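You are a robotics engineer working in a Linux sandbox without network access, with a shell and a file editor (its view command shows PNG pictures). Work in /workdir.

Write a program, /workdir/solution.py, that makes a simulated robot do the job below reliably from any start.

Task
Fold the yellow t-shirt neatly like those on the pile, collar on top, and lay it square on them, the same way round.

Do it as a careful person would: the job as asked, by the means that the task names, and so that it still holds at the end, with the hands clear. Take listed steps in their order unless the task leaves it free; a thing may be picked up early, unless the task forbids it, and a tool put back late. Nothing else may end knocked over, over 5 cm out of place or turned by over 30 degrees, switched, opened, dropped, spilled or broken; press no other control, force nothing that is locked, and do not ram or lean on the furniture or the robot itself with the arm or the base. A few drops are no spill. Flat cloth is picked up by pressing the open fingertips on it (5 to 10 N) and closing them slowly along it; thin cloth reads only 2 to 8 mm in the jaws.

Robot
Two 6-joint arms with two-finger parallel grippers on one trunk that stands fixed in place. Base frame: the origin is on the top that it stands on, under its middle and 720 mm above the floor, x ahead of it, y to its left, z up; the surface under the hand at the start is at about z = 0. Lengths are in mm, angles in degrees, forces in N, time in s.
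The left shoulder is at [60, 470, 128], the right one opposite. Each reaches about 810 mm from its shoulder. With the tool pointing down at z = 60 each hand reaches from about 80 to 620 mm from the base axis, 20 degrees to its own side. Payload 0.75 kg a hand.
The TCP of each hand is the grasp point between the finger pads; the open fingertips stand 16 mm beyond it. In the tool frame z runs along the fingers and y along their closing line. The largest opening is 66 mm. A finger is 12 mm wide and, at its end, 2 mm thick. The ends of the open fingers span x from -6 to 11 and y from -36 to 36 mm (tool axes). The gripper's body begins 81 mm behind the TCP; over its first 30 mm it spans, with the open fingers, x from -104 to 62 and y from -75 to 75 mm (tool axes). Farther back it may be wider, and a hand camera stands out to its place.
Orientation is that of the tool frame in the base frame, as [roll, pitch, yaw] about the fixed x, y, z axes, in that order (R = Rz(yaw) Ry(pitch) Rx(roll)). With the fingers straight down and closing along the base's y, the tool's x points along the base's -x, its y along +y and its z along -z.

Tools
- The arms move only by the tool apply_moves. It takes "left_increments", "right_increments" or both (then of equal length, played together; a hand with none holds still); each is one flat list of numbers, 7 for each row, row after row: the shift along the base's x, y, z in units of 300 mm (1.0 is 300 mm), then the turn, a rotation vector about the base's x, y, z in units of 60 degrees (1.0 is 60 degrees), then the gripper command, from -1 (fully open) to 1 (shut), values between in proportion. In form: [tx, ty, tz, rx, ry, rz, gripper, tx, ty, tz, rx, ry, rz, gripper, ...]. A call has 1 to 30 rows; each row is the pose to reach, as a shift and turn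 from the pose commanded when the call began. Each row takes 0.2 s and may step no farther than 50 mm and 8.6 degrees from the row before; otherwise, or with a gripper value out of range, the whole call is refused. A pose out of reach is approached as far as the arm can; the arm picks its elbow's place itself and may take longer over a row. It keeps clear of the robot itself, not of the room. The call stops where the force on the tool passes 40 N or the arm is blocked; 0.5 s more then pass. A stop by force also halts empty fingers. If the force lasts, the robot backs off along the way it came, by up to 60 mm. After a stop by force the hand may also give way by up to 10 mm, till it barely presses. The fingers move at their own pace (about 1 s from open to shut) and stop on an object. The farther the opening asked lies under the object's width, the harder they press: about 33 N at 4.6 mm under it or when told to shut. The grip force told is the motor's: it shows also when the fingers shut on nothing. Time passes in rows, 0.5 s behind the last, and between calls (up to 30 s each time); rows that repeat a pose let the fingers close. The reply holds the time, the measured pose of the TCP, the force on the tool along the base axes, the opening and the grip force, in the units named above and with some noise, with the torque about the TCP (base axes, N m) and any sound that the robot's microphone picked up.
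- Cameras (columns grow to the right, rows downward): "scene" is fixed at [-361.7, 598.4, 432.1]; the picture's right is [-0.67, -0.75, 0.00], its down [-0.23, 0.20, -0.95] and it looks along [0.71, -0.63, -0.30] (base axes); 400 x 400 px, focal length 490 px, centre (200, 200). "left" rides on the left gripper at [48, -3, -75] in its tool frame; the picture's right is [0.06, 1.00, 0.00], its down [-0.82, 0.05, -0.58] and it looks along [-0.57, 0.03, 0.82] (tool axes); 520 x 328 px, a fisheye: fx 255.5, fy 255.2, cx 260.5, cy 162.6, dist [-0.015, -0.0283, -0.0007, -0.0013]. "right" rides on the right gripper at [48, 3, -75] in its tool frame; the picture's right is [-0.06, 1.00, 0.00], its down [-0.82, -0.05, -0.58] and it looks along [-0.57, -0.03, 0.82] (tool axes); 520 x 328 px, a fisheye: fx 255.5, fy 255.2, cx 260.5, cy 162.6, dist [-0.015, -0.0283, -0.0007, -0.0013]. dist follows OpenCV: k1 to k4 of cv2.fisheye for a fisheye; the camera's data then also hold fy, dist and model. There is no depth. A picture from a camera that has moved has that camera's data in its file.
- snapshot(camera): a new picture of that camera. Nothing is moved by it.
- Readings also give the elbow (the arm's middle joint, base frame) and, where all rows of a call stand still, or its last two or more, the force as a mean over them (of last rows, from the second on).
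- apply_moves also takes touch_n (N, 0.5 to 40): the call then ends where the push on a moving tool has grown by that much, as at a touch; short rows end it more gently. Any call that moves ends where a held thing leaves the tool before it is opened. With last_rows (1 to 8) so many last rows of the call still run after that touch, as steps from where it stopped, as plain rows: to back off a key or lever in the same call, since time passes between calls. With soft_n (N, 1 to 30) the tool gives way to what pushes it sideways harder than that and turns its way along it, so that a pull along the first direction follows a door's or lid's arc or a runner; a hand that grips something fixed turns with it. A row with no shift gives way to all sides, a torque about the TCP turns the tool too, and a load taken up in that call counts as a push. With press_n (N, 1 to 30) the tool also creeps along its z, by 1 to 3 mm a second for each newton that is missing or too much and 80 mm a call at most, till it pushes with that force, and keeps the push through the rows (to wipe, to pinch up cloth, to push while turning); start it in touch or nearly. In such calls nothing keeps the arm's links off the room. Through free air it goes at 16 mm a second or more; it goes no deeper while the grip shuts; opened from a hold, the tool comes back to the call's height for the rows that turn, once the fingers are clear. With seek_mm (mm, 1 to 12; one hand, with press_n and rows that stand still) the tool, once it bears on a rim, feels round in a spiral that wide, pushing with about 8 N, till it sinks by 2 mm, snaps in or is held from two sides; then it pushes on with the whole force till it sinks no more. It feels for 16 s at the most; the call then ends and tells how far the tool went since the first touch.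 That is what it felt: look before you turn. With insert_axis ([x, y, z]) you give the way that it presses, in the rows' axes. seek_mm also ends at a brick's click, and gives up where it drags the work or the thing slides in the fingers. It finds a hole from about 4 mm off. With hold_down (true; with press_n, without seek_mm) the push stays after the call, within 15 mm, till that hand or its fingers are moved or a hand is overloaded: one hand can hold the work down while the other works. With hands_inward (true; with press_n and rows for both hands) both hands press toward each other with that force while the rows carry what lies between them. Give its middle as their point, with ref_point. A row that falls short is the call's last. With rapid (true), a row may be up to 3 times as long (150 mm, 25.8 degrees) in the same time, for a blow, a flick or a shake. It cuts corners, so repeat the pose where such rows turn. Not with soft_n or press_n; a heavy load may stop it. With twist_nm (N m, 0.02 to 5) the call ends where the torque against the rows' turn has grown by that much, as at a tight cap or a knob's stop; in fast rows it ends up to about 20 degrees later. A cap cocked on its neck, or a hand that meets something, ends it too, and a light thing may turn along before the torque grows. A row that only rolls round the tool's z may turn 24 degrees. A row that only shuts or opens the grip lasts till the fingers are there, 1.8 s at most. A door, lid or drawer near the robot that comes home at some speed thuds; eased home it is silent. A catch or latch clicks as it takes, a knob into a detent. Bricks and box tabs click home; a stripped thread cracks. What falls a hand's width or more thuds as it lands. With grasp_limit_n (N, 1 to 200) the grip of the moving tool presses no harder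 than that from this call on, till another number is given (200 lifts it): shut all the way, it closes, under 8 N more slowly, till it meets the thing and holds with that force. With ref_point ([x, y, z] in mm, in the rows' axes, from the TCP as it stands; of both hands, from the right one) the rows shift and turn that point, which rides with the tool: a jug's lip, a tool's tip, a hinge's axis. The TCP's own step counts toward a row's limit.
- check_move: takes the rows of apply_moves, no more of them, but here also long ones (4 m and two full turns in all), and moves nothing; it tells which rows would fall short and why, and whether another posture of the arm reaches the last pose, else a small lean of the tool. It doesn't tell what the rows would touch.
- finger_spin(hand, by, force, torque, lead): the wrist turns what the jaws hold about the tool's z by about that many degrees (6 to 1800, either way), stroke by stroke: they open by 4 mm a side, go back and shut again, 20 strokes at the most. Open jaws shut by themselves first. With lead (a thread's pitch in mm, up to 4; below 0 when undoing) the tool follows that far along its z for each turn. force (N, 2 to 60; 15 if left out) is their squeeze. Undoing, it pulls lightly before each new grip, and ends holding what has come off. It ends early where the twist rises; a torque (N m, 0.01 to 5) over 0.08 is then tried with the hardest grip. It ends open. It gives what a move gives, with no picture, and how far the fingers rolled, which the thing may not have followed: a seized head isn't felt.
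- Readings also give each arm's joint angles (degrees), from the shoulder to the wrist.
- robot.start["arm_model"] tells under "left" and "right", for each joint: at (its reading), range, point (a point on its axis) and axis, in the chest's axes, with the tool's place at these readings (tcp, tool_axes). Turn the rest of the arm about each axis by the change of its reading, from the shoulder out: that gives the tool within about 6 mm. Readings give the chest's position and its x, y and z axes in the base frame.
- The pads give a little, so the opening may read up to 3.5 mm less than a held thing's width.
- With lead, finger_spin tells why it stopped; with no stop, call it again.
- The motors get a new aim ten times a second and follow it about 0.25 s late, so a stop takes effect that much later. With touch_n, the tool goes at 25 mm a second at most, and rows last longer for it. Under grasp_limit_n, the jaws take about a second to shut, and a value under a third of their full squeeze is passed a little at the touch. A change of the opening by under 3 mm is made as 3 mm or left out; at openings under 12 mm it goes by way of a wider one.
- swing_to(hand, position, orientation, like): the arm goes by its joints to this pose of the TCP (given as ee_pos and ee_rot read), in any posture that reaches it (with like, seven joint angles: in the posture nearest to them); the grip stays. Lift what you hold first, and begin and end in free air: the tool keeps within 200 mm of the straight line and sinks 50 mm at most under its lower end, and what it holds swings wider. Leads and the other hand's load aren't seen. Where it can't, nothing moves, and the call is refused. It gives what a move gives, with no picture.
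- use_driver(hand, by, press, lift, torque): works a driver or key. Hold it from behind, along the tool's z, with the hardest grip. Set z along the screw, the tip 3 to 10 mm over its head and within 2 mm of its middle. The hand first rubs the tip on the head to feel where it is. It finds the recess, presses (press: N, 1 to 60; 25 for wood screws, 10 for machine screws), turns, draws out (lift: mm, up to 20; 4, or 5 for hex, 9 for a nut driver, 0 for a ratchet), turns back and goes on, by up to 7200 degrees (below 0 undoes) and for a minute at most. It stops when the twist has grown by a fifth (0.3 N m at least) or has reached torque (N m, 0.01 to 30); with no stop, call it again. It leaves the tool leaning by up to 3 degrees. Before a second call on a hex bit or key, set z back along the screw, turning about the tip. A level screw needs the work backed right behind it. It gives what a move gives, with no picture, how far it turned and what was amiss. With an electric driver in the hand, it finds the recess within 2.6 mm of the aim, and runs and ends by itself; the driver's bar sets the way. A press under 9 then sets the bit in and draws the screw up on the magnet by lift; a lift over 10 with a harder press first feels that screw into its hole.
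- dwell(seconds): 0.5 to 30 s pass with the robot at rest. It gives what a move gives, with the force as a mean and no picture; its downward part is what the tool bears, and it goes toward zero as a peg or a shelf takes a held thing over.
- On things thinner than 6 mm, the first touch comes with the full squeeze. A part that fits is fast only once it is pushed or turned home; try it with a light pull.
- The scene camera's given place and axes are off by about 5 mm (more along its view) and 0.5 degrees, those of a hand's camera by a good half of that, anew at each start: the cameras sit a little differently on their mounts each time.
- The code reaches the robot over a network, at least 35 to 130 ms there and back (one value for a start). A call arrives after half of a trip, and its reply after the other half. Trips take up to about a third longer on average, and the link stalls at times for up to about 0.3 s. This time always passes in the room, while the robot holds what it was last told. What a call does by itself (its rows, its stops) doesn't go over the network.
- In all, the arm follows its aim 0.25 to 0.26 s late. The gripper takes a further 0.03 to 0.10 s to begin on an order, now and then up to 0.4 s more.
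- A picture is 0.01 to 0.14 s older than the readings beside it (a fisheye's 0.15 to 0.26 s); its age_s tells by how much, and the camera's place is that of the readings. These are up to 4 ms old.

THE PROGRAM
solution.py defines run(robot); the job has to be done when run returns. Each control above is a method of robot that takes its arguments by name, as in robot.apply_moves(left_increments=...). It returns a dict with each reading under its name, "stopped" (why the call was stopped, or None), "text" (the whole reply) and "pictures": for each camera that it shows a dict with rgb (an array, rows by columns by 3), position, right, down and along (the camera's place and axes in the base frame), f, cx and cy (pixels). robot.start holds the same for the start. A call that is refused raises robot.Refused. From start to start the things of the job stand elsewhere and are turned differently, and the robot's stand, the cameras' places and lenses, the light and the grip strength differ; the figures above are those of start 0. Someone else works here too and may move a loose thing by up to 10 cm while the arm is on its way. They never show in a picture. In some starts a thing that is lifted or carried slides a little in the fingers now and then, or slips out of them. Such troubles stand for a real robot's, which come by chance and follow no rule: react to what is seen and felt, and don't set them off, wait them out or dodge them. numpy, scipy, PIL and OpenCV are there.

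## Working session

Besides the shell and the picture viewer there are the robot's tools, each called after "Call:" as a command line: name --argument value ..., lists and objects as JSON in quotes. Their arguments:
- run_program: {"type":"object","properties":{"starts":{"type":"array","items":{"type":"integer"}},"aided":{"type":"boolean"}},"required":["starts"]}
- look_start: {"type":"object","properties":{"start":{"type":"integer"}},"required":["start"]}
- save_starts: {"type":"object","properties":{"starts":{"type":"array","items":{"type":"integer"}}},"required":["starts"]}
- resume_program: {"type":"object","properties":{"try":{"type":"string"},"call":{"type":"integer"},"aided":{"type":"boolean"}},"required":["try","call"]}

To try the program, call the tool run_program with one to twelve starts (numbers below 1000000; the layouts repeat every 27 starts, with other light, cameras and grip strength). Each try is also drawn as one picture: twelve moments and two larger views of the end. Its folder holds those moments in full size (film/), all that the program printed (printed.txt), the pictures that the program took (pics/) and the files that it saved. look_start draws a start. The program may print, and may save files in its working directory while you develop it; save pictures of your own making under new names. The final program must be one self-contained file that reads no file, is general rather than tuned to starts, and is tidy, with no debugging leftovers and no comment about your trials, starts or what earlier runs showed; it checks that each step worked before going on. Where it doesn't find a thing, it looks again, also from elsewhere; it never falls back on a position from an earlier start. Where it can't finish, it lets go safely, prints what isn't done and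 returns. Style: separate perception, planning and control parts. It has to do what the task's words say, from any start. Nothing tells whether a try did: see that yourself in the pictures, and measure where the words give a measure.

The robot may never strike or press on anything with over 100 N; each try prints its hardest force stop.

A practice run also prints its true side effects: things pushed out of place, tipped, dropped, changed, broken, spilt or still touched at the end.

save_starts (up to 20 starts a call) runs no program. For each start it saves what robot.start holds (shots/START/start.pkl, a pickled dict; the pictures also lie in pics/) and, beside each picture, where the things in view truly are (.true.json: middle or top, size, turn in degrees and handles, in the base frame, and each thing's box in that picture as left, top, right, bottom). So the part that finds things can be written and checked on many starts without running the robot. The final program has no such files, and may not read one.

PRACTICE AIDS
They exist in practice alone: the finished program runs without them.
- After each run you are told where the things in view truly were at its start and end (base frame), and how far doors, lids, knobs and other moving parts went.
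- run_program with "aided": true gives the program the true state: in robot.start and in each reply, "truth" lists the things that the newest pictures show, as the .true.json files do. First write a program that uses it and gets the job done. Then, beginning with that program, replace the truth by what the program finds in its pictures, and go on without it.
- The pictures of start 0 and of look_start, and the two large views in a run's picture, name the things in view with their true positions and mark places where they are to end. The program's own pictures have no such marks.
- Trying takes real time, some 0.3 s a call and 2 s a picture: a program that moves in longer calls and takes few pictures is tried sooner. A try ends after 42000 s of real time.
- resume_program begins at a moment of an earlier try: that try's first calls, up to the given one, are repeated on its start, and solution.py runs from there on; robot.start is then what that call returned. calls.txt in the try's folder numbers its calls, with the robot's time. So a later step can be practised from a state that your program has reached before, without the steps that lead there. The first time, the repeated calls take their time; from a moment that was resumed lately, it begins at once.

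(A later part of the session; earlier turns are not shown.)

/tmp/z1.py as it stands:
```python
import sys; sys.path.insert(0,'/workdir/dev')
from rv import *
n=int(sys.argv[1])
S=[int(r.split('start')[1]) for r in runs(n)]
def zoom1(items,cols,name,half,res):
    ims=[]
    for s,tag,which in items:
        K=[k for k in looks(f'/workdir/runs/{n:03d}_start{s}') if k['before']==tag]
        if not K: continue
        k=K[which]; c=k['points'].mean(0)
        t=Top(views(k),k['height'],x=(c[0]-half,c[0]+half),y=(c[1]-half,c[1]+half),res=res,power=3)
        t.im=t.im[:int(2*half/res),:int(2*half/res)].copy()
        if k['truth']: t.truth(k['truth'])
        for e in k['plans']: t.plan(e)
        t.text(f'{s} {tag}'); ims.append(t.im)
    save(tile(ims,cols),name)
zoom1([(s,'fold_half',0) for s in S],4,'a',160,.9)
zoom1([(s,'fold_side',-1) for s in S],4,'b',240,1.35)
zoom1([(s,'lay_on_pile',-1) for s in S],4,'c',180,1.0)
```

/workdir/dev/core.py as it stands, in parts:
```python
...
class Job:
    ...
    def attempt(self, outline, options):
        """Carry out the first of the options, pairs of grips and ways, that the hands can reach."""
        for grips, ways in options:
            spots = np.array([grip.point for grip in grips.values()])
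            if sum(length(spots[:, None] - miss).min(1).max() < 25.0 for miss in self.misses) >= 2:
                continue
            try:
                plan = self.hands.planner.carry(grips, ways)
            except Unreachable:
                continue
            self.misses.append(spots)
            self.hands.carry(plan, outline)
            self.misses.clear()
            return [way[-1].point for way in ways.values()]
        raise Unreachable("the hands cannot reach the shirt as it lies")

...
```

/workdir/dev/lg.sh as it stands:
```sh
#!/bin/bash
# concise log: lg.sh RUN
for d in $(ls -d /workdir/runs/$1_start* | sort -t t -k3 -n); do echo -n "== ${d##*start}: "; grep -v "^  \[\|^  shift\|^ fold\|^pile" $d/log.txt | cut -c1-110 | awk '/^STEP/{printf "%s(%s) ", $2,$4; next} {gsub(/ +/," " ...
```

Call:
run_program --starts '[0,1,2,3,4,6,10,15,23,24,25,26]' --aided true

```text
start 0: the program ran to its end; ended at 358 s after 288 calls; force stops 0; side effects: none; picture: runs/025_start0/film.png
truly, at the start (base frame, mm): yellow t-shirt middle [143.0, 121.0, 22.0], its own corners (two of the hem, then the upper outer ends) [[96.0, 91.0, 3.0], [146.0, 127.0, 2.0], [184.0, 64.0, 1.0], [84.0, 229.0, 1.0]], the middle of its top edge [184.0, 162.0, 2.0], 22% lying open; folded t-shirt middle [153.0, -220.0, 31.0], turned -62.0 degrees; folded t-shirt middle [155.0, -232.0, 10.0], turned -65.0 degrees
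truly, at the end (base frame, mm): yellow t-shirt middle [129.0, -198.0, 48.0], its own corners (two of the hem, then the upper outer ends) [[136.0, -40.0, 6.0], [210.0, -155.0, 45.0], [136.0, -249.0, 58.0], [74.0, -183.0, 47.0]], the middle of its top edge [232.0, -191.0, 58.0], 33% lying open; folded t-shirt middle [151.0, -218.0, 31.0], turned -64.0 degrees; folded t-shirt middle [153.0, -228.0, 10.0], turned -67.0 degrees

start 1: the program ran to its end; ended at 421 s after 347 calls; force stops 0; side effects: none; picture: runs/025_start1/film.png
truly, at the start (base frame, mm): yellow t-shirt middle [163.0, 173.0, 22.0], its own corners (two of the hem, then the upper outer ends) [[120.0, 137.0, 3.0], [166.0, 179.0, 2.0], [211.0, 121.0, 1.0], [92.0, 273.0, 2.0]], the middle of its top edge [199.0, 218.0, 2.0], 22% lying open; folded t-shirt middle [124.0, -203.0, 31.0], turned -59.0 degrees; folded t-shirt middle [127.0, -214.0, 10.0], turned -62.0 degrees
truly, at the end (base frame, mm): yellow t-shirt middle [93.0, -210.0, 59.0], its own corners (two of the hem, then the upper outer ends) [[167.0, -146.0, 43.0], [34.0, -137.0, 38.0], [120.0, -249.0, 43.0], [47.0, -213.0, 70.0]], the middle of its top edge [222.0, -182.0, 43.0], 28% lying open; folded t-shirt middle [125.0, -202.0, 31.0], turned -59.0 degrees; folded t-shirt middle [128.0, -213.0, 10.0], turned -62.0 degrees
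truly, parts that move: spice box lid flap turns from 90 (shut) to 0 (open) degrees: 0 at the start, 0 to 0 on the way, 0 at the end; spice box lid turns from 90 (shut) to 0 (open) degrees: 0 at the start, 0 to 0 on the way, 0 at the end; spice box left lid wing turns from 90 (shut) to 0 (open) degrees: 0 at the start, 0 to 0 on the way, 0 at the end; spice box back wall turns from 90 (shut) to 0 (open) degrees: -0 at the start, -0 to -0 on the way, -0 at the end; spice box left back ear turns from 90 (shut) to 0 (open) degrees: 0 at the start, 0 to 0 on the way, 0 at the end; spice box left side turns from 90 (shut) to 0 (open) degrees: -0 at the start, -0 to -0 on the way, -0 at the end

start 2: the program ran to its end; ended at 314 s after 244 calls; force stops 0; side effects: none; picture: runs/025_start2/film.png
truly, at the start (base frame, mm): yellow t-shirt middle [189.0, 171.0, 22.0], its own corners (two of the hem, then the upper outer ends) [[139.0, 146.0, 3.0], [193.0, 177.0, 2.0], [224.0, 110.0, 1.0], [141.0, 284.0, 1.0]], the middle of its top edge [234.0, 207.0, 2.0], 22% lying open; folded t-shirt middle [171.0, -217.0, 31.0], turned -104.0 degrees; folded t-shirt middle [167.0, -226.0, 10.0], turned -106.0 degrees
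truly, at the end (base frame, mm): yellow t-shirt middle [164.0, -239.0, 52.0], its own corners (two of the hem, then the upper outer ends) [[308.0, -252.0, 46.0], [193.0, -364.0, 5.0], [153.0, -282.0, 54.0], [172.0, -152.0, 47.0]], the middle of its top edge [261.0, -226.0, 68.0], 30% lying open; folded t-shirt middle [171.0, -217.0, 31.0], turned -104.0 degrees; folded t-shirt middle [167.0, -226.0, 10.0], turned -106.0 degrees

start 3: the program ran to its end; ended at 340 s after 257 calls; force stops 0; side effects: none; picture: runs/025_start3/film.png
truly, at the start (base frame, mm): yellow t-shirt middle [204.0, 82.0, 22.0], its own corners (two of the hem, then the upper outer ends) [[154.0, 58.0, 3.0], [208.0, 88.0, 2.0], [238.0, 20.0, 1.0], [158.0, 196.0, 1.0]], the middle of its top edge [249.0, 117.0, 2.0], 22% lying open; folded t-shirt middle [142.0, -238.0, 31.0], turned -72.0 degrees; folded t-shirt middle [145.0, -242.0, 10.0], turned -75.0 degrees
truly, at the end (base frame, mm): yellow t-shirt middle [151.0, -235.0, 51.0], its own corners (two of the hem, then the upper outer ends) [[277.0, -176.0, 6.0], [226.0, -392.0, 11.0], [154.0, -278.0, 53.0], [33.0, -136.0, 15.0]], the middle of its top edge [251.0, -181.0, 59.0], 36% lying open; folded t-shirt middle [158.0, -220.0, 31.0], turned -81.0 degrees; folded t-shirt middle [160.0, -223.0, 10.0], turned -84.0 degrees

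start 4: the program ran to its end; ended at 354 s after 286 calls; force stops 0; side effects: none; picture: runs/025_start4/film.png
truly, at the start (base frame, mm): yellow t-shirt middle [167.0, -18.0, 22.0], its own corners (two of the hem, then the upper outer ends) [[121.0, -49.0, 3.0], [171.0, -11.0, 2.0], [210.0, -74.0, 1.0], [105.0, 88.0, 2.0]], the middle of its top edge [207.0, 24.0, 2.0], 22% lying open; folded t-shirt middle [136.0, -240.0, 31.0], turned -89.0 degrees; folded t-shirt middle [135.0, -249.0, 10.0], turned -91.0 degrees
truly, at the end (base frame, mm): yellow t-shirt middle [118.0, -202.0, 52.0], its own corners (two of the hem, then the upper outer ends) [[180.0, -108.0, 4.0], [183.0, -115.0, 14.0], [105.0, -269.0, 53.0], [107.0, -178.0, 59.0]], the middle of its top edge [216.0, -230.0, 43.0], 28% lying open; folded t-shirt middle [136.0, -240.0, 31.0], turned -89.0 degrees; folded t-shirt middle [135.0, -249.0, 10.0], turned -91.0 degrees

start 6: the program ran to its end; ended at 352 s after 298 calls; force stops 0; side effects: child tee is still touched; picture: runs/025_start6/film.png
truly, at the start (base frame, mm): yellow t-shirt middle [152.0, 171.0, 22.0], its own corners (two of the hem, then the upper outer ends) [[103.0, 145.0, 3.0], [156.0, 177.0, 2.0], [188.0, 110.0, 1.0], [103.0, 284.0, 2.0]], the middle of its top edge [197.0, 208.0, 2.0], 22% lying open; folded t-shirt middle [144.0, -160.0, 31.0], turned -93.0 degrees; folded t-shirt middle [142.0, -171.0, 10.0], turned -96.0 degrees
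truly, at the end (base frame, mm): yellow t-shirt middle [120.0, -121.0, 50.0], its own corners (two of the hem, then the upper outer ends) [[187.0, -50.0, 20.0], [228.0, -116.0, 45.0], [120.0, -192.0, 58.0], [71.0, -66.0, 44.0]], the middle of its top edge [234.0, -146.0, 43.0], 30% lying open; folded t-shirt middle [144.0, -160.0, 31.0], turned -93.0 degrees; folded t-shirt middle [142.0, -171.0, 10.0], turned -96.0 degrees
truly, parts that move: spice box left lid wing turns from 90 (shut) to 0 (open) degrees: 0 at the start, 0 to 0 on the way, 0 at the end; spice box left back ear turns from 90 (shut) to 0 (open) degrees: 0 at the start, 0 to 0 on the way, 0 at the end; spice box left side turns from 90 (shut) to 0 (open) degrees: -0 at the start, -0 to -0 on the way, -0 at the end

start 10: the program ran to its end; ended at 338 s after 266 calls; force stops 0; side effects: none; picture: runs/025_start10/film.png
truly, at the start (base frame, mm): yellow t-shirt middle [192.0, 25.0, 22.0], its own corners (two of the hem, then the upper outer ends) [[137.0, 24.0, 3.0], [199.0, 29.0, 2.0], [198.0, -45.0, 1.0], [199.0, 148.0, 2.0]], the middle of its top edge [249.0, 39.0, 2.0], 22% lying open; folded t-shirt middle [78.0, -207.0, 31.0], turned -73.0 degrees
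truly, at the end (base frame, mm): yellow t-shirt middle [74.0, -209.0, 55.0], its own corners (two of the hem, then the upper outer ends) [[151.0, -139.0, 48.0], [179.0, -184.0, 52.0], [73.0, -291.0, 53.0], [-2.0, -174.0, 56.0]], the middle of its top edge [172.0, -176.0, 60.0], 31% lying open; folded t-shirt middle [78.0, -207.0, 31.0], turned -73.0 degrees; folded t-shirt middle [80.0, -211.0, 10.0], turned -75.0 degrees

start 15: the program ran to its end; ended at 333 s after 288 calls; force stops 0; side effects: none; picture: runs/025_start15/film.png
truly, at the start (base frame, mm): yellow t-shirt middle [131.0, 149.0, 22.0], its own corners (two of the hem, then the upper outer ends) [[76.0, 139.0, 3.0], [137.0, 153.0, 2.0], [148.0, 80.0, 1.0], [117.0, 271.0, 2.0]], the middle of its top edge [184.0, 171.0, 2.0], 22% lying open; folded t-shirt middle [180.0, -246.0, 31.0], turned -101.0 degrees; folded t-shirt middle [177.0, -257.0, 10.0], turned -104.0 degrees
truly, at the end (base frame, mm): yellow t-shirt middle [153.0, -214.0, 49.0], its own corners (two of the hem, then the upper outer ends) [[152.0, -105.0, 17.0], [205.0, -129.0, 24.0], [141.0, -303.0, 42.0], [122.0, -217.0, 52.0]], the middle of its top edge [281.0, -283.0, 45.0], 34% lying open; folded t-shirt middle [180.0, -246.0, 31.0], turned -101.0 degrees; folded t-shirt middle [177.0, -257.0, 10.0], turned -104.0 degrees
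truly, parts that move: spice box lid flap turns from 90 (shut) to 0 (open) degrees: 0 at the start, 0 to 0 on the way, 0 at the end; spice box lid turns from 90 (shut) to 0 (open) degrees: 0 at the start, 0 to 0 on the way, 0 at the end; spice box left lid wing turns from 90 (shut) to 0 (open) degrees: 0 at the start, 0 to 0 on the way, 0 at the end; spice box back wall turns from 90 (shut) to 0 (open) degrees: -0 at the start, -0 to -0 on the way, -0 at the end

start 23: the program ran to its end; ended at 353 s after 288 calls; force stops 0; side effects: child tee is still touched; picture: runs/025_start23/film.png
truly, at the start (base frame, mm): yellow t-shirt middle [146.0, 113.0, 22.0], its own corners (two of the hem, then the upper outer ends) [[101.0, 80.0, 3.0], [149.0, 120.0, 2.0], [191.0, 59.0, 1.0], [79.0, 217.0, 2.0]], the middle of its top edge [184.0, 157.0, 2.0], 22% lying open; folded t-shirt middle [141.0, -254.0, 31.0], turned -85.0 degrees; folded t-shirt middle [143.0, -259.0, 10.0], turned -88.0 degrees
truly, at the end (base frame, mm): yellow t-shirt middle [117.0, -242.0, 55.0], its own corners (two of the hem, then the upper outer ends) [[196.0, -142.0, 37.0], [206.0, -177.0, 61.0], [114.0, -354.0, 49.0], [91.0, -201.0, 50.0]], the middle of its top edge [209.0, -228.0, 58.0], 29% lying open; folded t-shirt middle [141.0, -253.0, 31.0], turned -85.0 degrees; folded t-shirt middle [143.0, -259.0, 10.0], turned -88.0 degrees
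truly, parts that move: spice box left lid wing turns from 90 (shut) to 0 (open) degrees: 0 at the start, 0 to 0 on the way, 0 at the end

start 24: the program ran to its end; ended at 322 s after 286 calls; force stops 0; side effects: none; picture: runs/025_start24/film.png
truly, at the start (base frame, mm): yellow t-shirt middle [170.0, 23.0, 22.0], its own corners (two of the hem, then the upper outer ends) [[115.0, 15.0, 3.0], [175.0, 27.0, 2.0], [184.0, -46.0, 1.0], [160.0, 145.0, 2.0]], the middle of its top edge [224.0, 43.0, 2.0], 22% lying open; folded t-shirt middle [129.0, -215.0, 31.0], turned -103.0 degrees; folded t-shirt middle [126.0, -226.0, 10.0], turned -105.0 degrees
truly, at the end (base frame, mm): yellow t-shirt middle [111.0, -176.0, 51.0], its own corners (two of the hem, then the upper outer ends) [[163.0, -91.0, 16.0], [185.0, -104.0, 23.0], [110.0, -250.0, 55.0], [59.0, -161.0, 50.0]], the middle of its top edge [224.0, -223.0, 44.0], 32% lying open; folded t-shirt middle [129.0, -215.0, 31.0], turned -103.0 degrees; folded t-shirt middle [126.0, -226.0, 10.0], turned -105.0 degrees
truly, parts that move: spice box left lid wing turns from 90 (shut) to 0 (open) degrees: 0 at the start, 0 to 0 on the way, 0 at the end; spice box left back ear turns from 90 (shut) to 0 (open) degrees: 0 at the start, 0 to 0 on the way, 0 at the end

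start 25: the program ran to its end; ended at 322 s after 256 calls; force stops 0; side effects: child tee is still touched; picture: runs/025_start25/film.png
truly, at the start (base frame, mm): yellow t-shirt middle [143.0, 204.0, 22.0], its own corners (two of the hem, then the upper outer ends) [[92.0, 183.0, 3.0], [148.0, 209.0, 2.0], [174.0, 140.0, 1.0], [104.0, 321.0, 2.0]], the middle of its top edge [191.0, 237.0, 2.0], 22% lying open; folded t-shirt middle [79.0, -225.0, 31.0], turned -87.0 degrees; folded t-shirt middle [79.0, -232.0, 10.0], turned -90.0 degrees
truly, at the end (base frame, mm): yellow t-shirt middle [74.0, -253.0, 52.0], its own corners (two of the hem, then the upper outer ends) [[202.0, -185.0, 32.0], [144.0, -390.0, 11.0], [65.0, -285.0, 54.0], [20.0, -213.0, 55.0]], the middle of its top edge [164.0, -214.0, 69.0], 31% lying open; folded t-shirt middle [79.0, -225.0, 31.0], turned -88.0 degrees; folded t-shirt middle [79.0, -232.0, 10.0], turned -90.0 degrees
truly, parts that move: spice box lid flap turns from 90 (shut) to 0 (open) degrees: 0 at the start, 0 to 0 on the way, 0 at the end; spice box lid turns from 90 (shut) to 0 (open) degrees: 0 at the start, 0 to 0 on the way, 0 at the end; spice box left lid wing turns from 90 (shut) to 0 (open) degrees: 0 at the start, 0 to 0 on the way, 0 at the end

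start 26: the program ran to its end; ended at 332 s after 287 calls; force stops 0; side effects: none; picture: runs/025_start26/film.png
truly, at the start (base frame, mm): yellow t-shirt middle [168.0, 104.0, 22.0], its own corners (two of the hem, then the upper outer ends) [[112.0, 101.0, 3.0], [174.0, 108.0, 2.0], [175.0, 34.0, 1.0], [170.0, 227.0, 2.0]], the middle of its top edge [223.0, 119.0, 2.0], 22% lying open; folded t-shirt middle [117.0, -207.0, 31.0], turned -61.0 degrees; folded t-shirt middle [120.0, -219.0, 10.0], turned -63.0 degrees
truly, at the end (base frame, mm): yellow t-shirt middle [111.0, -211.0, 56.0], its own corners (two of the hem, then the upper outer ends) [[177.0, -166.0, 48.0], [200.0, -198.0, 52.0], [179.0, -298.0, 41.0], [70.0, -202.0, 47.0]], the middle of its top edge [210.0, -150.0, 49.0], 29% lying open; folded t-shirt middle [117.0, -207.0, 31.0], turned -61.0 degrees; folded t-shirt middle [120.0, -219.0, 10.0], turned -63.0 degrees
```

```bash
cd /workdir; dev/lg.sh 025 | sed 's/the hands cannot reach the shirt as it lies/UNREACH/g; s/drag([0-9]*) lay_by_ends([0-9]*) lay_by_hem([0-9]*) fold_side([0-9]*) fold_side([0-9]*)/../'; python3 /tmp/f1.py lay_on_pile,fold_half 25; python3 /tmp/z1.py 25
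```

```text
== 0: .. fold_half(205) |VARIANT v ((30.0, 46.0, 30.0, 205.0), (35.0, 56.0, 25.0, 0.0))| | strip [380.2 81.4 121.8 183.5 440. ]| lay_on_pile(240) | packet [393.9 76.1 -58.8 201.7 224. ]| |on the pile: [-27.9 5.1] [ 8.1 247.6 213. 2.7]| 
== 1: .. fold_half(215) |VARIANT v ((30.0, 46.0, 30.0, 205.0), (35.0, 56.0, 25.0, 0.0))| | strip [374.3 74.8 118. 179.9 434. ]| lay_on_pile(250) | packet [387.8 72.1 -63.6 203.1 226.6]| |on the pile: [ -8.8 -11.7] [ 4.7 215. 210.9 6.3]| lay_on_pile(298) | packet [ 100.9 -198.3 35.4 215. 210.9]| |on the pile: [ 6.2 -4.4] [ -4.2 212.1 220.6 1.9]| 
== 2: .. fold_half(192) |VARIANT v ((30.0, 50.0, 45.0, 0.0), (25.0, 56.0, 0.0, 0.0))| | strip [404.7 68.7 116.2 178.6 441. ]| |on the pile: [20.8 25.9] [ -5.3 219.6 235.6 -0.8]| 
== 3: .. fold_half(204) |VARIANT v ((30.0, 50.0, 45.0, 0.0), (25.0, 56.0, 0.0, 0.0))| | strip [380. 84.1 113.3 185. 436.8]| |on the pile: [13.1 16.1] [-19.7 243.9 259.9 0.1]| 
== 4: .. fold_half(204) |VARIANT v ((15.0, 50.0, 45.0, 205.0), (10.0, 60.0, 25.0, 0.0))| | strip [365.5 86.2 119.5 175.3 437.1]| lay_on_pile(239) | packet [373.9 68.7 -70.7 173.1 210.4]| |on the pile: [-48.1 5.6] [ 17.2 234.8 199.3 -1.6]| 
== 6: .. fold_half(216) |VARIANT v ((15.0, 50.0, 45.0, 205.0), (10.0, 60.0, 25.0, 0.0))| | strip [373.2 67.7 118.6 184.1 431.7]| lay_on_pile(251) | packet [390.9 35.6 -67.1 185. 217. ]| |on the pile: [-42.7 -14.5] [ 7.3 257.2 227.2 0.1]| 
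== 10: .. fold_half(183) |VARIANT v ((30.0, 50.0, 45.0, 250.0), (25.0, 56.0, 0.0, 0.0))| | strip [382.1 80.9 117. 191.7 438.8]| lay_on_pile(218) | packet [372.7 121.4 -67.1 207.9 220.8]| |on the pile: [ 6.9 12.2] [ 7.8 248.4 212.6 13. ]| 
== 15: .. fold_half(205) |VARIANT v ((30.0, 50.0, 45.0, 250.0), (25.0, 56.0, 0.0, 0.0))| | strip [385.9 66. 124.3 177.7 434.7]| lay_on_pile(240) | packet [382.2 102.5 -60.6 200.4 232. ]| |on the pile: [-30.8 -10. ] [ 27.6 296.7 211.7 -0.3]| 
== 23: .. fold_half(205) |VARIANT v ((15.0, 50.0, 45.0, 205.0), (10.0, 60.0, 25.0, 0.0))| | strip [380.7 73.2 116.9 178.5 441.4]| lay_on_pile(240) | packet [398.2 56.3 -70.8 187.9 217.2]| |on the pile: [15.3 -3.8] [ 1.8 304.9 220.1 0.1]| 
== 24: .. fold_half(203) |VARIANT v ((30.0, 46.0, 30.0, 205.0), (35.0, 56.0, 25.0, 0.0))| | strip [373.7 78.5 116.6 183.9 434.1]| lay_on_pile(238) | packet [381.5 78.1 -69.2 182.8 213.6]| |on the pile: [-29. -0.7] [ 29.3 270.8 205.8 -0.4]| 
== 25: .. fold_half(204) |VARIANT v ((30.0, 50.0, 45.0, 0.0), (25.0, 56.0, 0.0, 0.0))| | strip [379.3 73.2 117.7 182. 437.5]| |on the pile: [29.1 9.3] [ -6.4 238.7 208.3 -0.7]| 
== 26: .. fold_half(203) |VARIANT v ((30.0, 50.0, 45.0, 250.0), (25.0, 56.0, 0.0, 0.0))| | strip [380.5 71.6 119.1 186.8 432.6]| lay_on_pile(239) | packet [358.9 107.5 -67.3 193.8 225.8]| |on the pile: [-4.1 4.9] [ 1. 226.4 211.8 5.6]| 
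25/ 0 fold_half | l tilt  4 z out/in -0.0  2.9 -> 2.3 moved  37  -6 w2.4 | r tilt 35 z out/in  1.1  3.9 -> 2.8 moved  39  -4 w3.3
25/ 0 lay_on_pi | l tilt 36 z out/in  7.6 12.9 -> 9.8 moved  42  -8 w4.2 | r tilt  5 z out/in  2.7  7.6 -> 5.8 moved  48  -2 w6.4
25/ 1 fold_half | l tilt  4 z out/in  0.4  3.3 -> 2.5 moved  37  -5 w3.9 | r tilt 43 z out/in  3.6  6.5 -> 7.0 moved  36  -6 w4.3
25/ 1 lay_on_pi | l tilt 36 z out/in  4.9 10.0 ->10.2 moved  45  -6 w4.3 | r tilt  5 z out/in  1.1  6.0 -> 5.7 moved  50  -1 w4.3
25/ 1 lay_on_pi | l tilt  5 z out/in 42.7 47.3 ->46.5 moved  49   1 w6.8 | r tilt 22 z out/in 43.1 48.0 ->47.5 moved  46  -5 w4.0
25/ 2 fold_half | l tilt  4 z out/in -1.6  1.5 -> 0.4 moved  38  -9 w3.5 | r tilt 42 z out/in  5.1  8.3 -> 8.3 moved  39  -8 w2.9
25/ 3 fold_half | l tilt  3 z out/in -4.1 -1.2 ->-2.3 moved  41  -5 w3.0 | r tilt 42 z out/in  6.3  9.6 -> 8.7 moved  39  -7 w4.5
25/ 4 fold_half | l tilt  4 z out/in  0.4  3.6 -> 2.9 moved  42  -4 w3.6 | r tilt 42 z out/in  5.6  8.7 -> 7.9 moved  38  -9 w3.4
25/ 4 lay_on_pi | l tilt 21 z out/in  3.0  8.7 -> 3.1 moved  39  -9 w3.6 | r tilt 42 z out/in  4.6  8.8 -> 8.4 moved  55   0 w5.4
25/ 6 fold_half | l tilt  4 z out/in  1.3  4.4 -> 4.5 moved  40  -4 w5.9 | r tilt 42 z out/in  5.6  8.9 -> 8.1 moved  38  -8 w3.5
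25/ 6 lay_on_pi | l tilt 36 z out/in  6.8 12.5 ->12.2 moved  33  -4 w4.3 | r tilt 15 z out/in  1.9  7.0 -> 6.4 moved  53  -2 w4.9
25/10 fold_half | l tilt  3 z out/in -1.3  1.6 -> 0.9 moved  39  -7 w3.7 | r tilt 35 z out/in  3.1  6.2 -> 5.1 moved  39  -7 w4.2
25/10 lay_on_pi | l tilt  9 z out/in  0.2  5.7 -> 4.0 moved  50  -2 w3.5 | r tilt 28 z out/in  2.2  6.5 -> 5.3 moved  48  -2 w5.0
25/15 fold_half | l tilt  3 z out/in -0.1  2.8 -> 1.6 moved  39  -7 w3.7 | r tilt 29 z out/in  5.2  8.3 -> 7.0 moved  46   2 w5.6
25/15 lay_on_pi | l tilt 22 z out/in  1.4  7.3 -> 5.8 moved  45  -6 w3.7 | r tilt 29 z out/in  8.2 13.6 ->10.8 moved  49  -2 w4.7
25/23 fold_half | l tilt  3 z out/in  0.8  3.8 -> 3.1 moved  42  -4 w4.0 | r tilt 42 z out/in  4.2  7.7 -> 6.1 moved  37  -8 w4.0
25/23 lay_on_pi | l tilt 21 z out/in  3.6  8.6 -> 4.0 moved  39  -3 w5.4 | r tilt 36 z out/in  4.2  9.2 -> 8.7 moved  54   1 w6.5
25/24 fold_half | l tilt  4 z out/in  0.7  3.7 -> 2.7 moved  34  -8 w3.0 | r tilt 35 z out/in  6.4  9.8 -> 9.5 moved  32 -10 w3.8
25/24 lay_on_pi | l tilt 36 z out/in  5.1 10.4 -> 9.0 moved  51   1 w3.8 | r tilt  5 z out/in  2.7  8.0 -> 6.8 moved  48  -4 w3.4
25/25 fold_half | l tilt  3 z out/in  1.1  4.1 -> 3.3 moved  40  -7 w3.0 | r tilt 42 z out/in  1.4  4.5 -> 4.1 moved  37  -9 w3.4
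25/26 fold_half | l tilt  4 z out/in -2.8  0.4 -> 0.1 moved  40  -5 w4.1 | r tilt 34 z out/in  3.1  6.3 -> 5.9 moved  40  -6 w3.5
25/26 lay_on_pi | l tilt  9 z out/in -1.4  4.5 -> 1.8 moved  49  -2 w3.8 | r tilt 29 z out/in  3.8  8.7 -> 6.6 moved  49  -2 w4.6
```

View /workdir/pics/a.png

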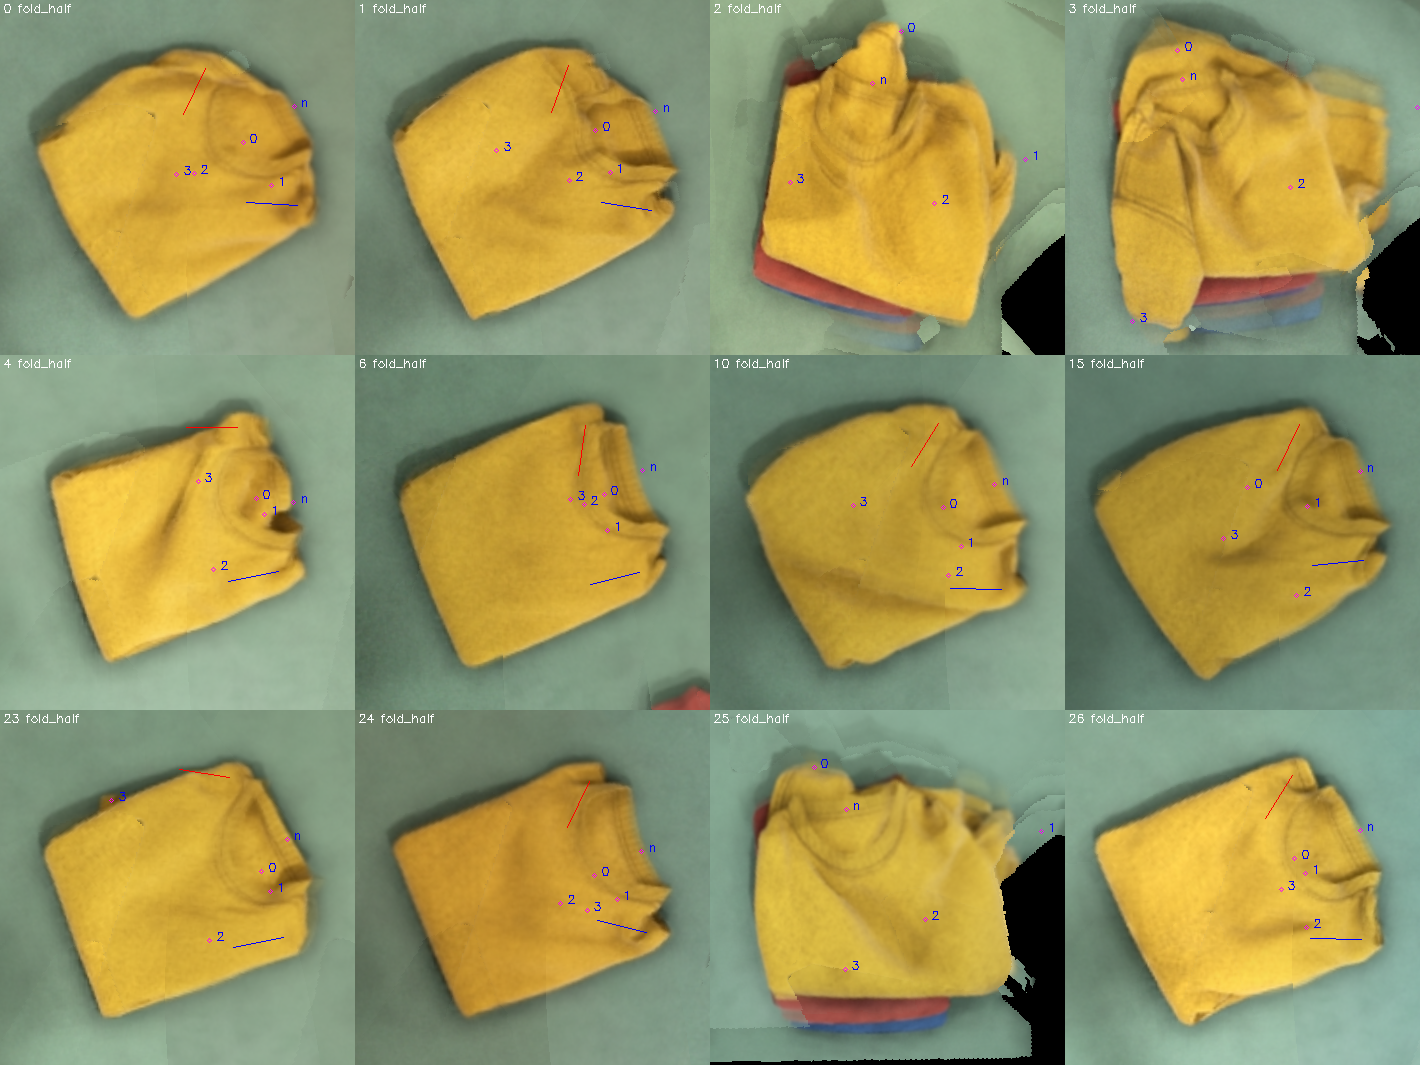

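View /workdir/pics/c.png

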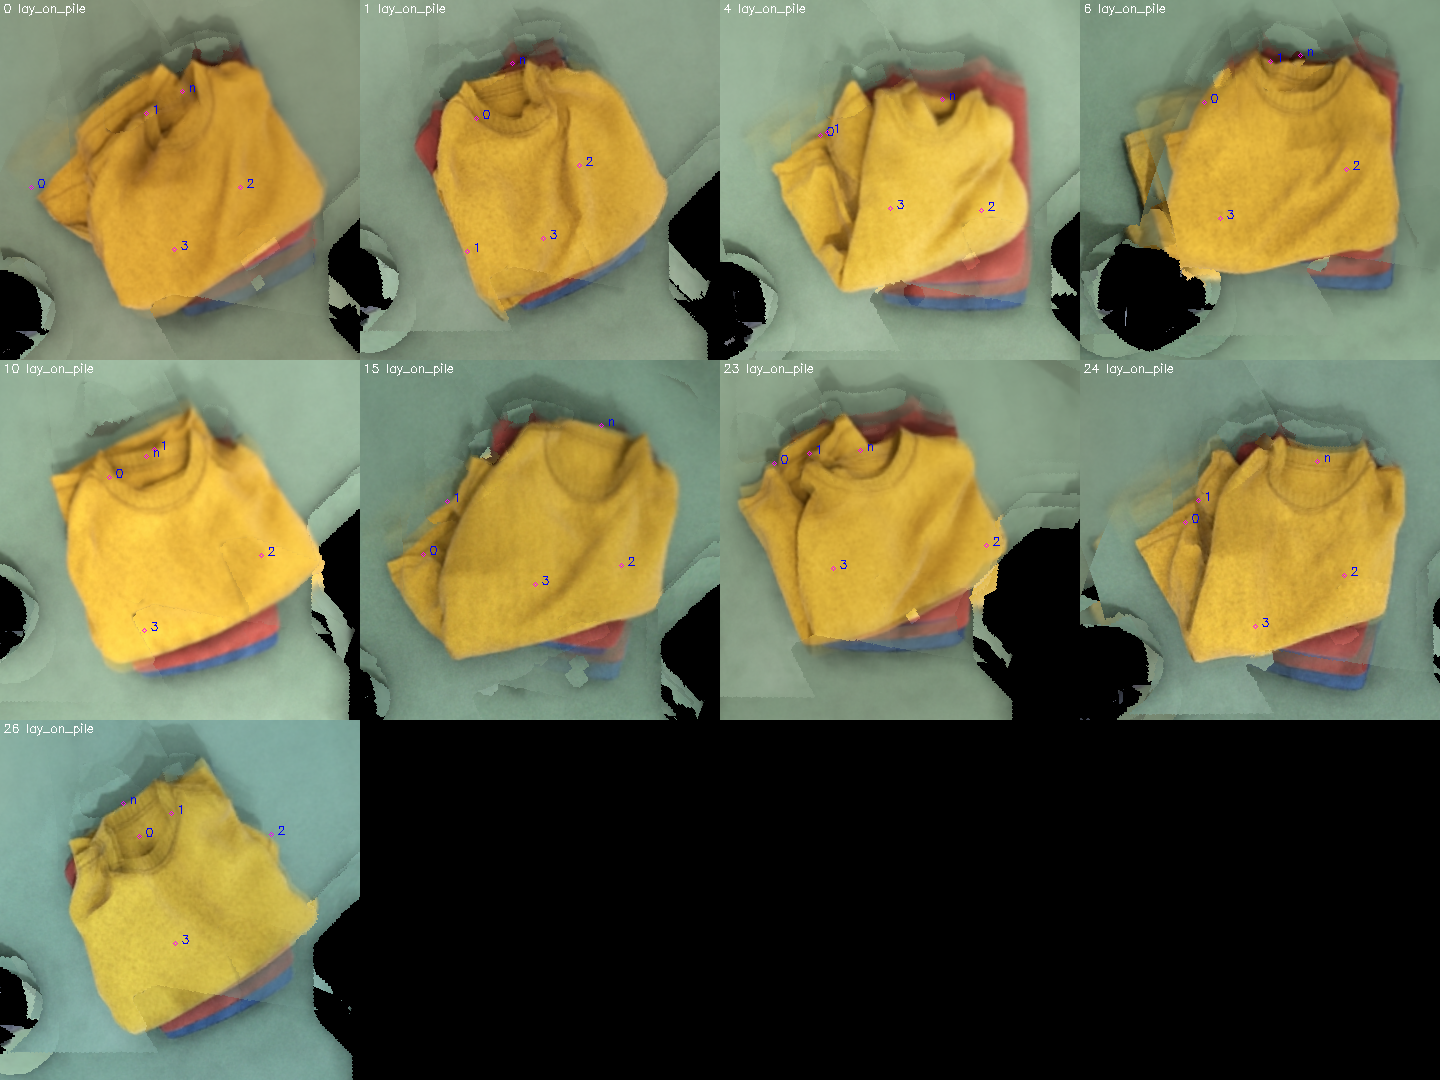

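```bash
cd /workdir; wc -l src/*.py; ls runs | tail -15; ls pics | head -50
```

```text
  178 src/a_geometry.py
  398 src/b_perception.py
  116 src/c_shape.py
  400 src/d_planning.py
  195 src/e_control.py
  233 src/f_job.py
   95 src/z_a.py
   32 src/z_p.py
 1647 total
024_start7
024_start8
024_start9
025_start0
025_start1
025_start10
025_start15
025_start2
025_start23
025_start24
025_start25
025_start26
025_start3
025_start4
025_start6
a.png
b.png
c.png
m.png
scenes.png
```

```bash
cd /workdir; cat src/f_job.py
```

```text
# ---------------------------------------------------------------------------
# The job
# ---------------------------------------------------------------------------

STEP_LIMIT = 60
HEM_FITS, SHIRT_FITS = 7.0, 14.0
FRONT_SEAM = 0.045
TAPER = 2.0


class Job:
    """Looks at the shirt, checks the last step, and has the hands do the next."""

    HALF = (30.0, 50.0, 45.0, 250.0)
    STACK = (25.0, 56.0, 0.0, 0.0)

    def __init__(self, robot):
        self.room = Room()
        self.hands = Hands(robot, self.room)
        self.stage = self.survey
        self.reference = self.placement = self.shape = self.box = None
        self.held, self.misses = [], []
        self.lays = self.tries = 0

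    def enter(self, stage):
        self.stage, self.tries = stage, 0

    def require(self, condition, trouble):
        """Begin anew with spreading the shirt unless the condition holds."""
        if not condition:
            self.enter(self.spread)
            raise Setback(trouble)

    # Looking

    def survey(self):
        self.hands.bend_elbows()
        views = self.hands.views(LOOK + LOOK_AGAIN + SURVEY)
        calibrate(self.hands.arms, views)
        self.reference = table_texture(views)
        self.room.walls = find_walls(views)
        self.room.pile, self.room.pile_top = find_pile(views)
        self.placement = choose_placement(self.room, self.room.pile.width)
        self.enter(self.spread)

    def views(self, stations):
        views = self.hands.views(stations)
        for view in views:
            register(view, self.reference)
        return views

    def look(self, height):
        views = self.views(LOOK)
        try:
            outline = Outline(views, height)
            if outline.poorly_seen < 0.02:
                return outline
        except Setback:
            pass
        return Outline(views + self.views(LOOK_AGAIN), height)

    # Moving the cloth

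    def attempt(self, outline, options):
        """Carry out the first of the options, pairs of grips and ways, that the hands can reach."""
        for grips, ways in options:
            spots = np.array([grip.point for grip in grips.values()])
            if sum(length(spots[:, None] - miss).min(1).max() < 25.0 for miss in self.misses) >= 2:
                continue
            try:
                plan = self.hands.planner.carry(grips, ways)
            except Unreachable:
                continue
            self.misses.append(spots)
            self.hands.carry(plan, outline)
            self.misses.clear()
            return [way[-1].point for way in ways.values()]
        raise Unreachable("the hands cannot reach the shirt as it lies")

    def drag(self, outline, corners):
        """Hang the shirt from one corner and trail it out on the table."""
        self.lays = 0
        self.held = self.attempt(outline, (
            ({"left": grip}, {"left": dragging(self.room, grip, grip.inward + 180.0 + swerve, more)})
            for grip in map(outline.grip, corners)
            for swerve in (0.0, -45.0, 45.0, -90.0, 90.0) for more in (0.0, 360.0, -360.0)))

    def lay_by_ends(self, outline, corners):
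        """Hold the shirt by two corners, and lay it out away from the robot."""
        grips = dict(zip(HANDS, sorted(map(outline.grip, corners), key=lambda grip: -grip.point[1])))
        gap = min(length(grips["left"].point - grips["right"].point) + 10.0, SLEEVE_GAP)
        pile_side = max(self.room.pile.place([side * self.room.pile.width / 2, self.room.pile.length / 2])[1]
                        for side in (1, -1))
        middle = np.array([min(self.room.wall_distance(np.array([300.0, 0.0])) + 225.0, 590.0),
                           np.clip(pile_side + 185.0, 70.0, 130.0)])
        ends = {hand: middle + [0.0, SIDE[hand] * gap / 2] for hand in HANDS}
        closings = {hand: -15.0 * SIDE[hand] for hand in HANDS}
        self.lays += 1
        self.held = self.attempt(outline, ((grips, laying(self.room, grips, ends, 0.0, SLEEVE_HANG, drag, closings))
                                           for drag in (90.0, 40.0, 0.0)))

    def lay_by_hem(self, outline, shape):
        """Hold the shirt by its hem corners, and lay it in its place the other side up."""
        axis, frame = shape.frame.heading, self.placement.frame
        grips = [outline.edge_grip(shape.corner(HEM, HEM_INWARD, side), axis + side * 45.0, axis)
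                 for side in (1, -1)]
        grips = dict(zip(HANDS, sorted(grips, key=lambda grip: -grip.point[1])))
        gap = length(swept(grips["left"]) - swept(grips["right"])) + 2.0
        ends = {hand: frame.place([SIDE[hand] * gap / 2, HEM[1] + 25.0]) for hand in HANDS}
        self.attempt(outline, ((grips, laying(self.room, grips, ends, frame.heading + 180.0, HEM_HANG - 10.0, drag,
                                              flipped=1.0)) for drag in (70.0, 45.0, 20.0, -10.0)))

    def fold_side(self, outline, fold, sleeve, hem):
        """Roll a side over the fold line: the left hand takes the sleeve, the right one the hem."""
        frame, side = self.shape.frame, round(unit(fold[0])[0])
        along, over = frame.local(outline.points)[:, 1], frame.heading + 90.0 * side
        sleeves = [outline.edge_grip(outline.outermost(over + 180.0, along > 60.0), over, over)]
        hems = [outline.edge_grip(outline.outermost(over + 135.0 * side, along < 0.0),
                                  frame.heading + side * 45.0, over)]
        hems += [outline.edge_grip(outline.outermost(over + 180.0, np.abs(along - HEM[1] - up) < 6.0), over, over)
                 for up in (35.0, 55.0, 75.0)]
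        options = [{hand: grip for hand, grip in zip(HANDS, pair) if grip}
                   for pair in itertools.product(sleeves if sleeve else [None], hems if hem else [None])]
        self.attempt(outline, ((grips, {hand: folding(grip, frame, fold) for hand, grip in grips.items()})
                               for grips in options))

    def fold_half(self, outline, strip):
        """Take the strip by its shoulders and lay them on its hem."""
        slant, opening, comb, height = self.HALF
        grips = {hand: outline.end_grip(strip, SIDE[hand], slant, opening, 3.0) for hand in HANDS}
        self.attempt(outline, [(grips, {hand: halving(grip, strip, self.room.pile.length + 5.0, comb, height)
                                        for hand, grip in grips.items()})])
        self.box = strip._replace(heading=strip.heading - 180.0)

    def lay_on_pile(self, outline, packet):
        """Take the folded shirt by the corners of its collar's end, and lay it on the pile."""
        slant, opening, comb, pitch = self.STACK
        grips = {hand: outline.end_grip(packet, -SIDE[hand], slant, opening, 5.0) for hand in HANDS}
        self.attempt(outline, ((grips, stacking(self.room, grips, packet, dodge, share * comb, pitch + more))
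                               for more, dodge in [(0.0, 0.0), (0.0, 20.0), (20.0, 0.0), (20.0, 20.0), (0.0, 40.0),
                                                   (40.0, 20.0), (20.0, 40.0), (20.0, 60.0)] for share in (1.0, 0.0)))

    # The stages

    def spread(self):
        """Take the next step toward a shirt that lies flat and face down in its place."""
        outline = self.look(3.0)
        held, self.held = self.held, []
        self.shape = self.placement.fitted(outline)
        frame = self.shape.frame
        if self.shape.misfit(outline) < SHIRT_FITS and abs(wrap(frame.heading - self.placement.frame.heading)) < 25.0:
            if neckline_strength(outline.views, "yellow", frame.place([0.0, COLLAR[1]]), frame.heading, 3.0) > FRONT_SEAM:
                return self.drag(outline, [outline.outermost(frame.heading + 75.0)])
            self.enter(self.fold_sides)
            return self.fold_sides(outline)
        misfit, shape = find_hem(outline)
        pair = far_pair(outline, held) if self.lays < 3 else None
        try:
            if misfit < HEM_FITS:
                return self.lay_by_hem(outline, shape)
            if pair:
                return self.lay_by_ends(outline, pair)
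        except Unreachable:
            pass

        def awkwardness(corner):
            return (corner.angle + 0.8 * abs(wrap(outward("left", outline.centre) - corner.inward))
                    + 200.0 * any(length(corner.point - point) < 100.0 for point in held))

        self.drag(outline, sorted(outline.corners(), key=awkwardness))

    def fold_sides(self, outline=None):
        """Fold in the far side and then the near one, until nothing stands out."""
        outline = outline or self.look(6.0)
        self.shape = self.shape.fitted(outline)
        points = self.shape.frame.local(outline.points)
        width = self.room.pile.width - 4.0
        offsets = [width / 2, width / 2]
        if self.shape.folds:
            offsets[1] = np.clip(width - self.shape.folds[0][1], width / 2 - 12.0, width / 2 + 12.0)
        for index, fold in enumerate(zip((-TAPER, 180.0 + TAPER), offsets)):
            beyond = beyond_fold(points, *fold)[0][:, 0]
            sleeve, hem = beyond[points[:, 1] > 0.0].max() > 25.0, beyond[points[:, 1] < -100.0].max() > 25.0
            if sleeve or hem:
                self.tries += 1
                self.require(self.tries <= 4, "the sides do not stay folded")
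                self.fold_side(outline, fold, sleeve, hem)
                if index == len(self.shape.folds):
                    self.shape = self.shape.folded_along(fold)
                return
        self.enter(self.halve)
        self.halve(outline)

    def halve(self, outline=None):
        outline = outline or self.look(8.0)
        strip = outline.long_box(self.shape.frame.heading)
        self.require(strip.length > 380.0, "the folded sides have come undone")
        self.fold_half(outline, strip)
        self.enter(self.stack)

    def stack(self):
        outline = self.look(14.0)
        packet = Box.around(outline.points, self.box.heading)
        self.require(packet.length < 260.0, "the shirt is not folded in half")
        self.room.pile = Box.around(pile_border(outline.views, self.room.pile_top), self.room.pile.heading)
        self.lay_on_pile(outline, packet)
        self.enter(self.inspect)

    def inspect(self):
        self.look(self.room.pile_top + 14.0)
        self.stage = None

    def recover(self):
        for _ in range(3):
            try:
                return self.hands.let_go()
            except (Setback, self.hands.robot.Refused) as trouble:
                print("Setback:", trouble)


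def run(robot):
    job = Job(robot)
    for _ in range(STEP_LIMIT):
        try:
            job.stage()
        except (Setback, robot.Refused) as trouble:
            print("Setback:", trouble)
            job.recover()
        if job.stage is None:
            print("The yellow t-shirt lies folded on the pile.")
            return
    print("Not done: the yellow t-shirt does not lie neatly folded on the pile.")
```

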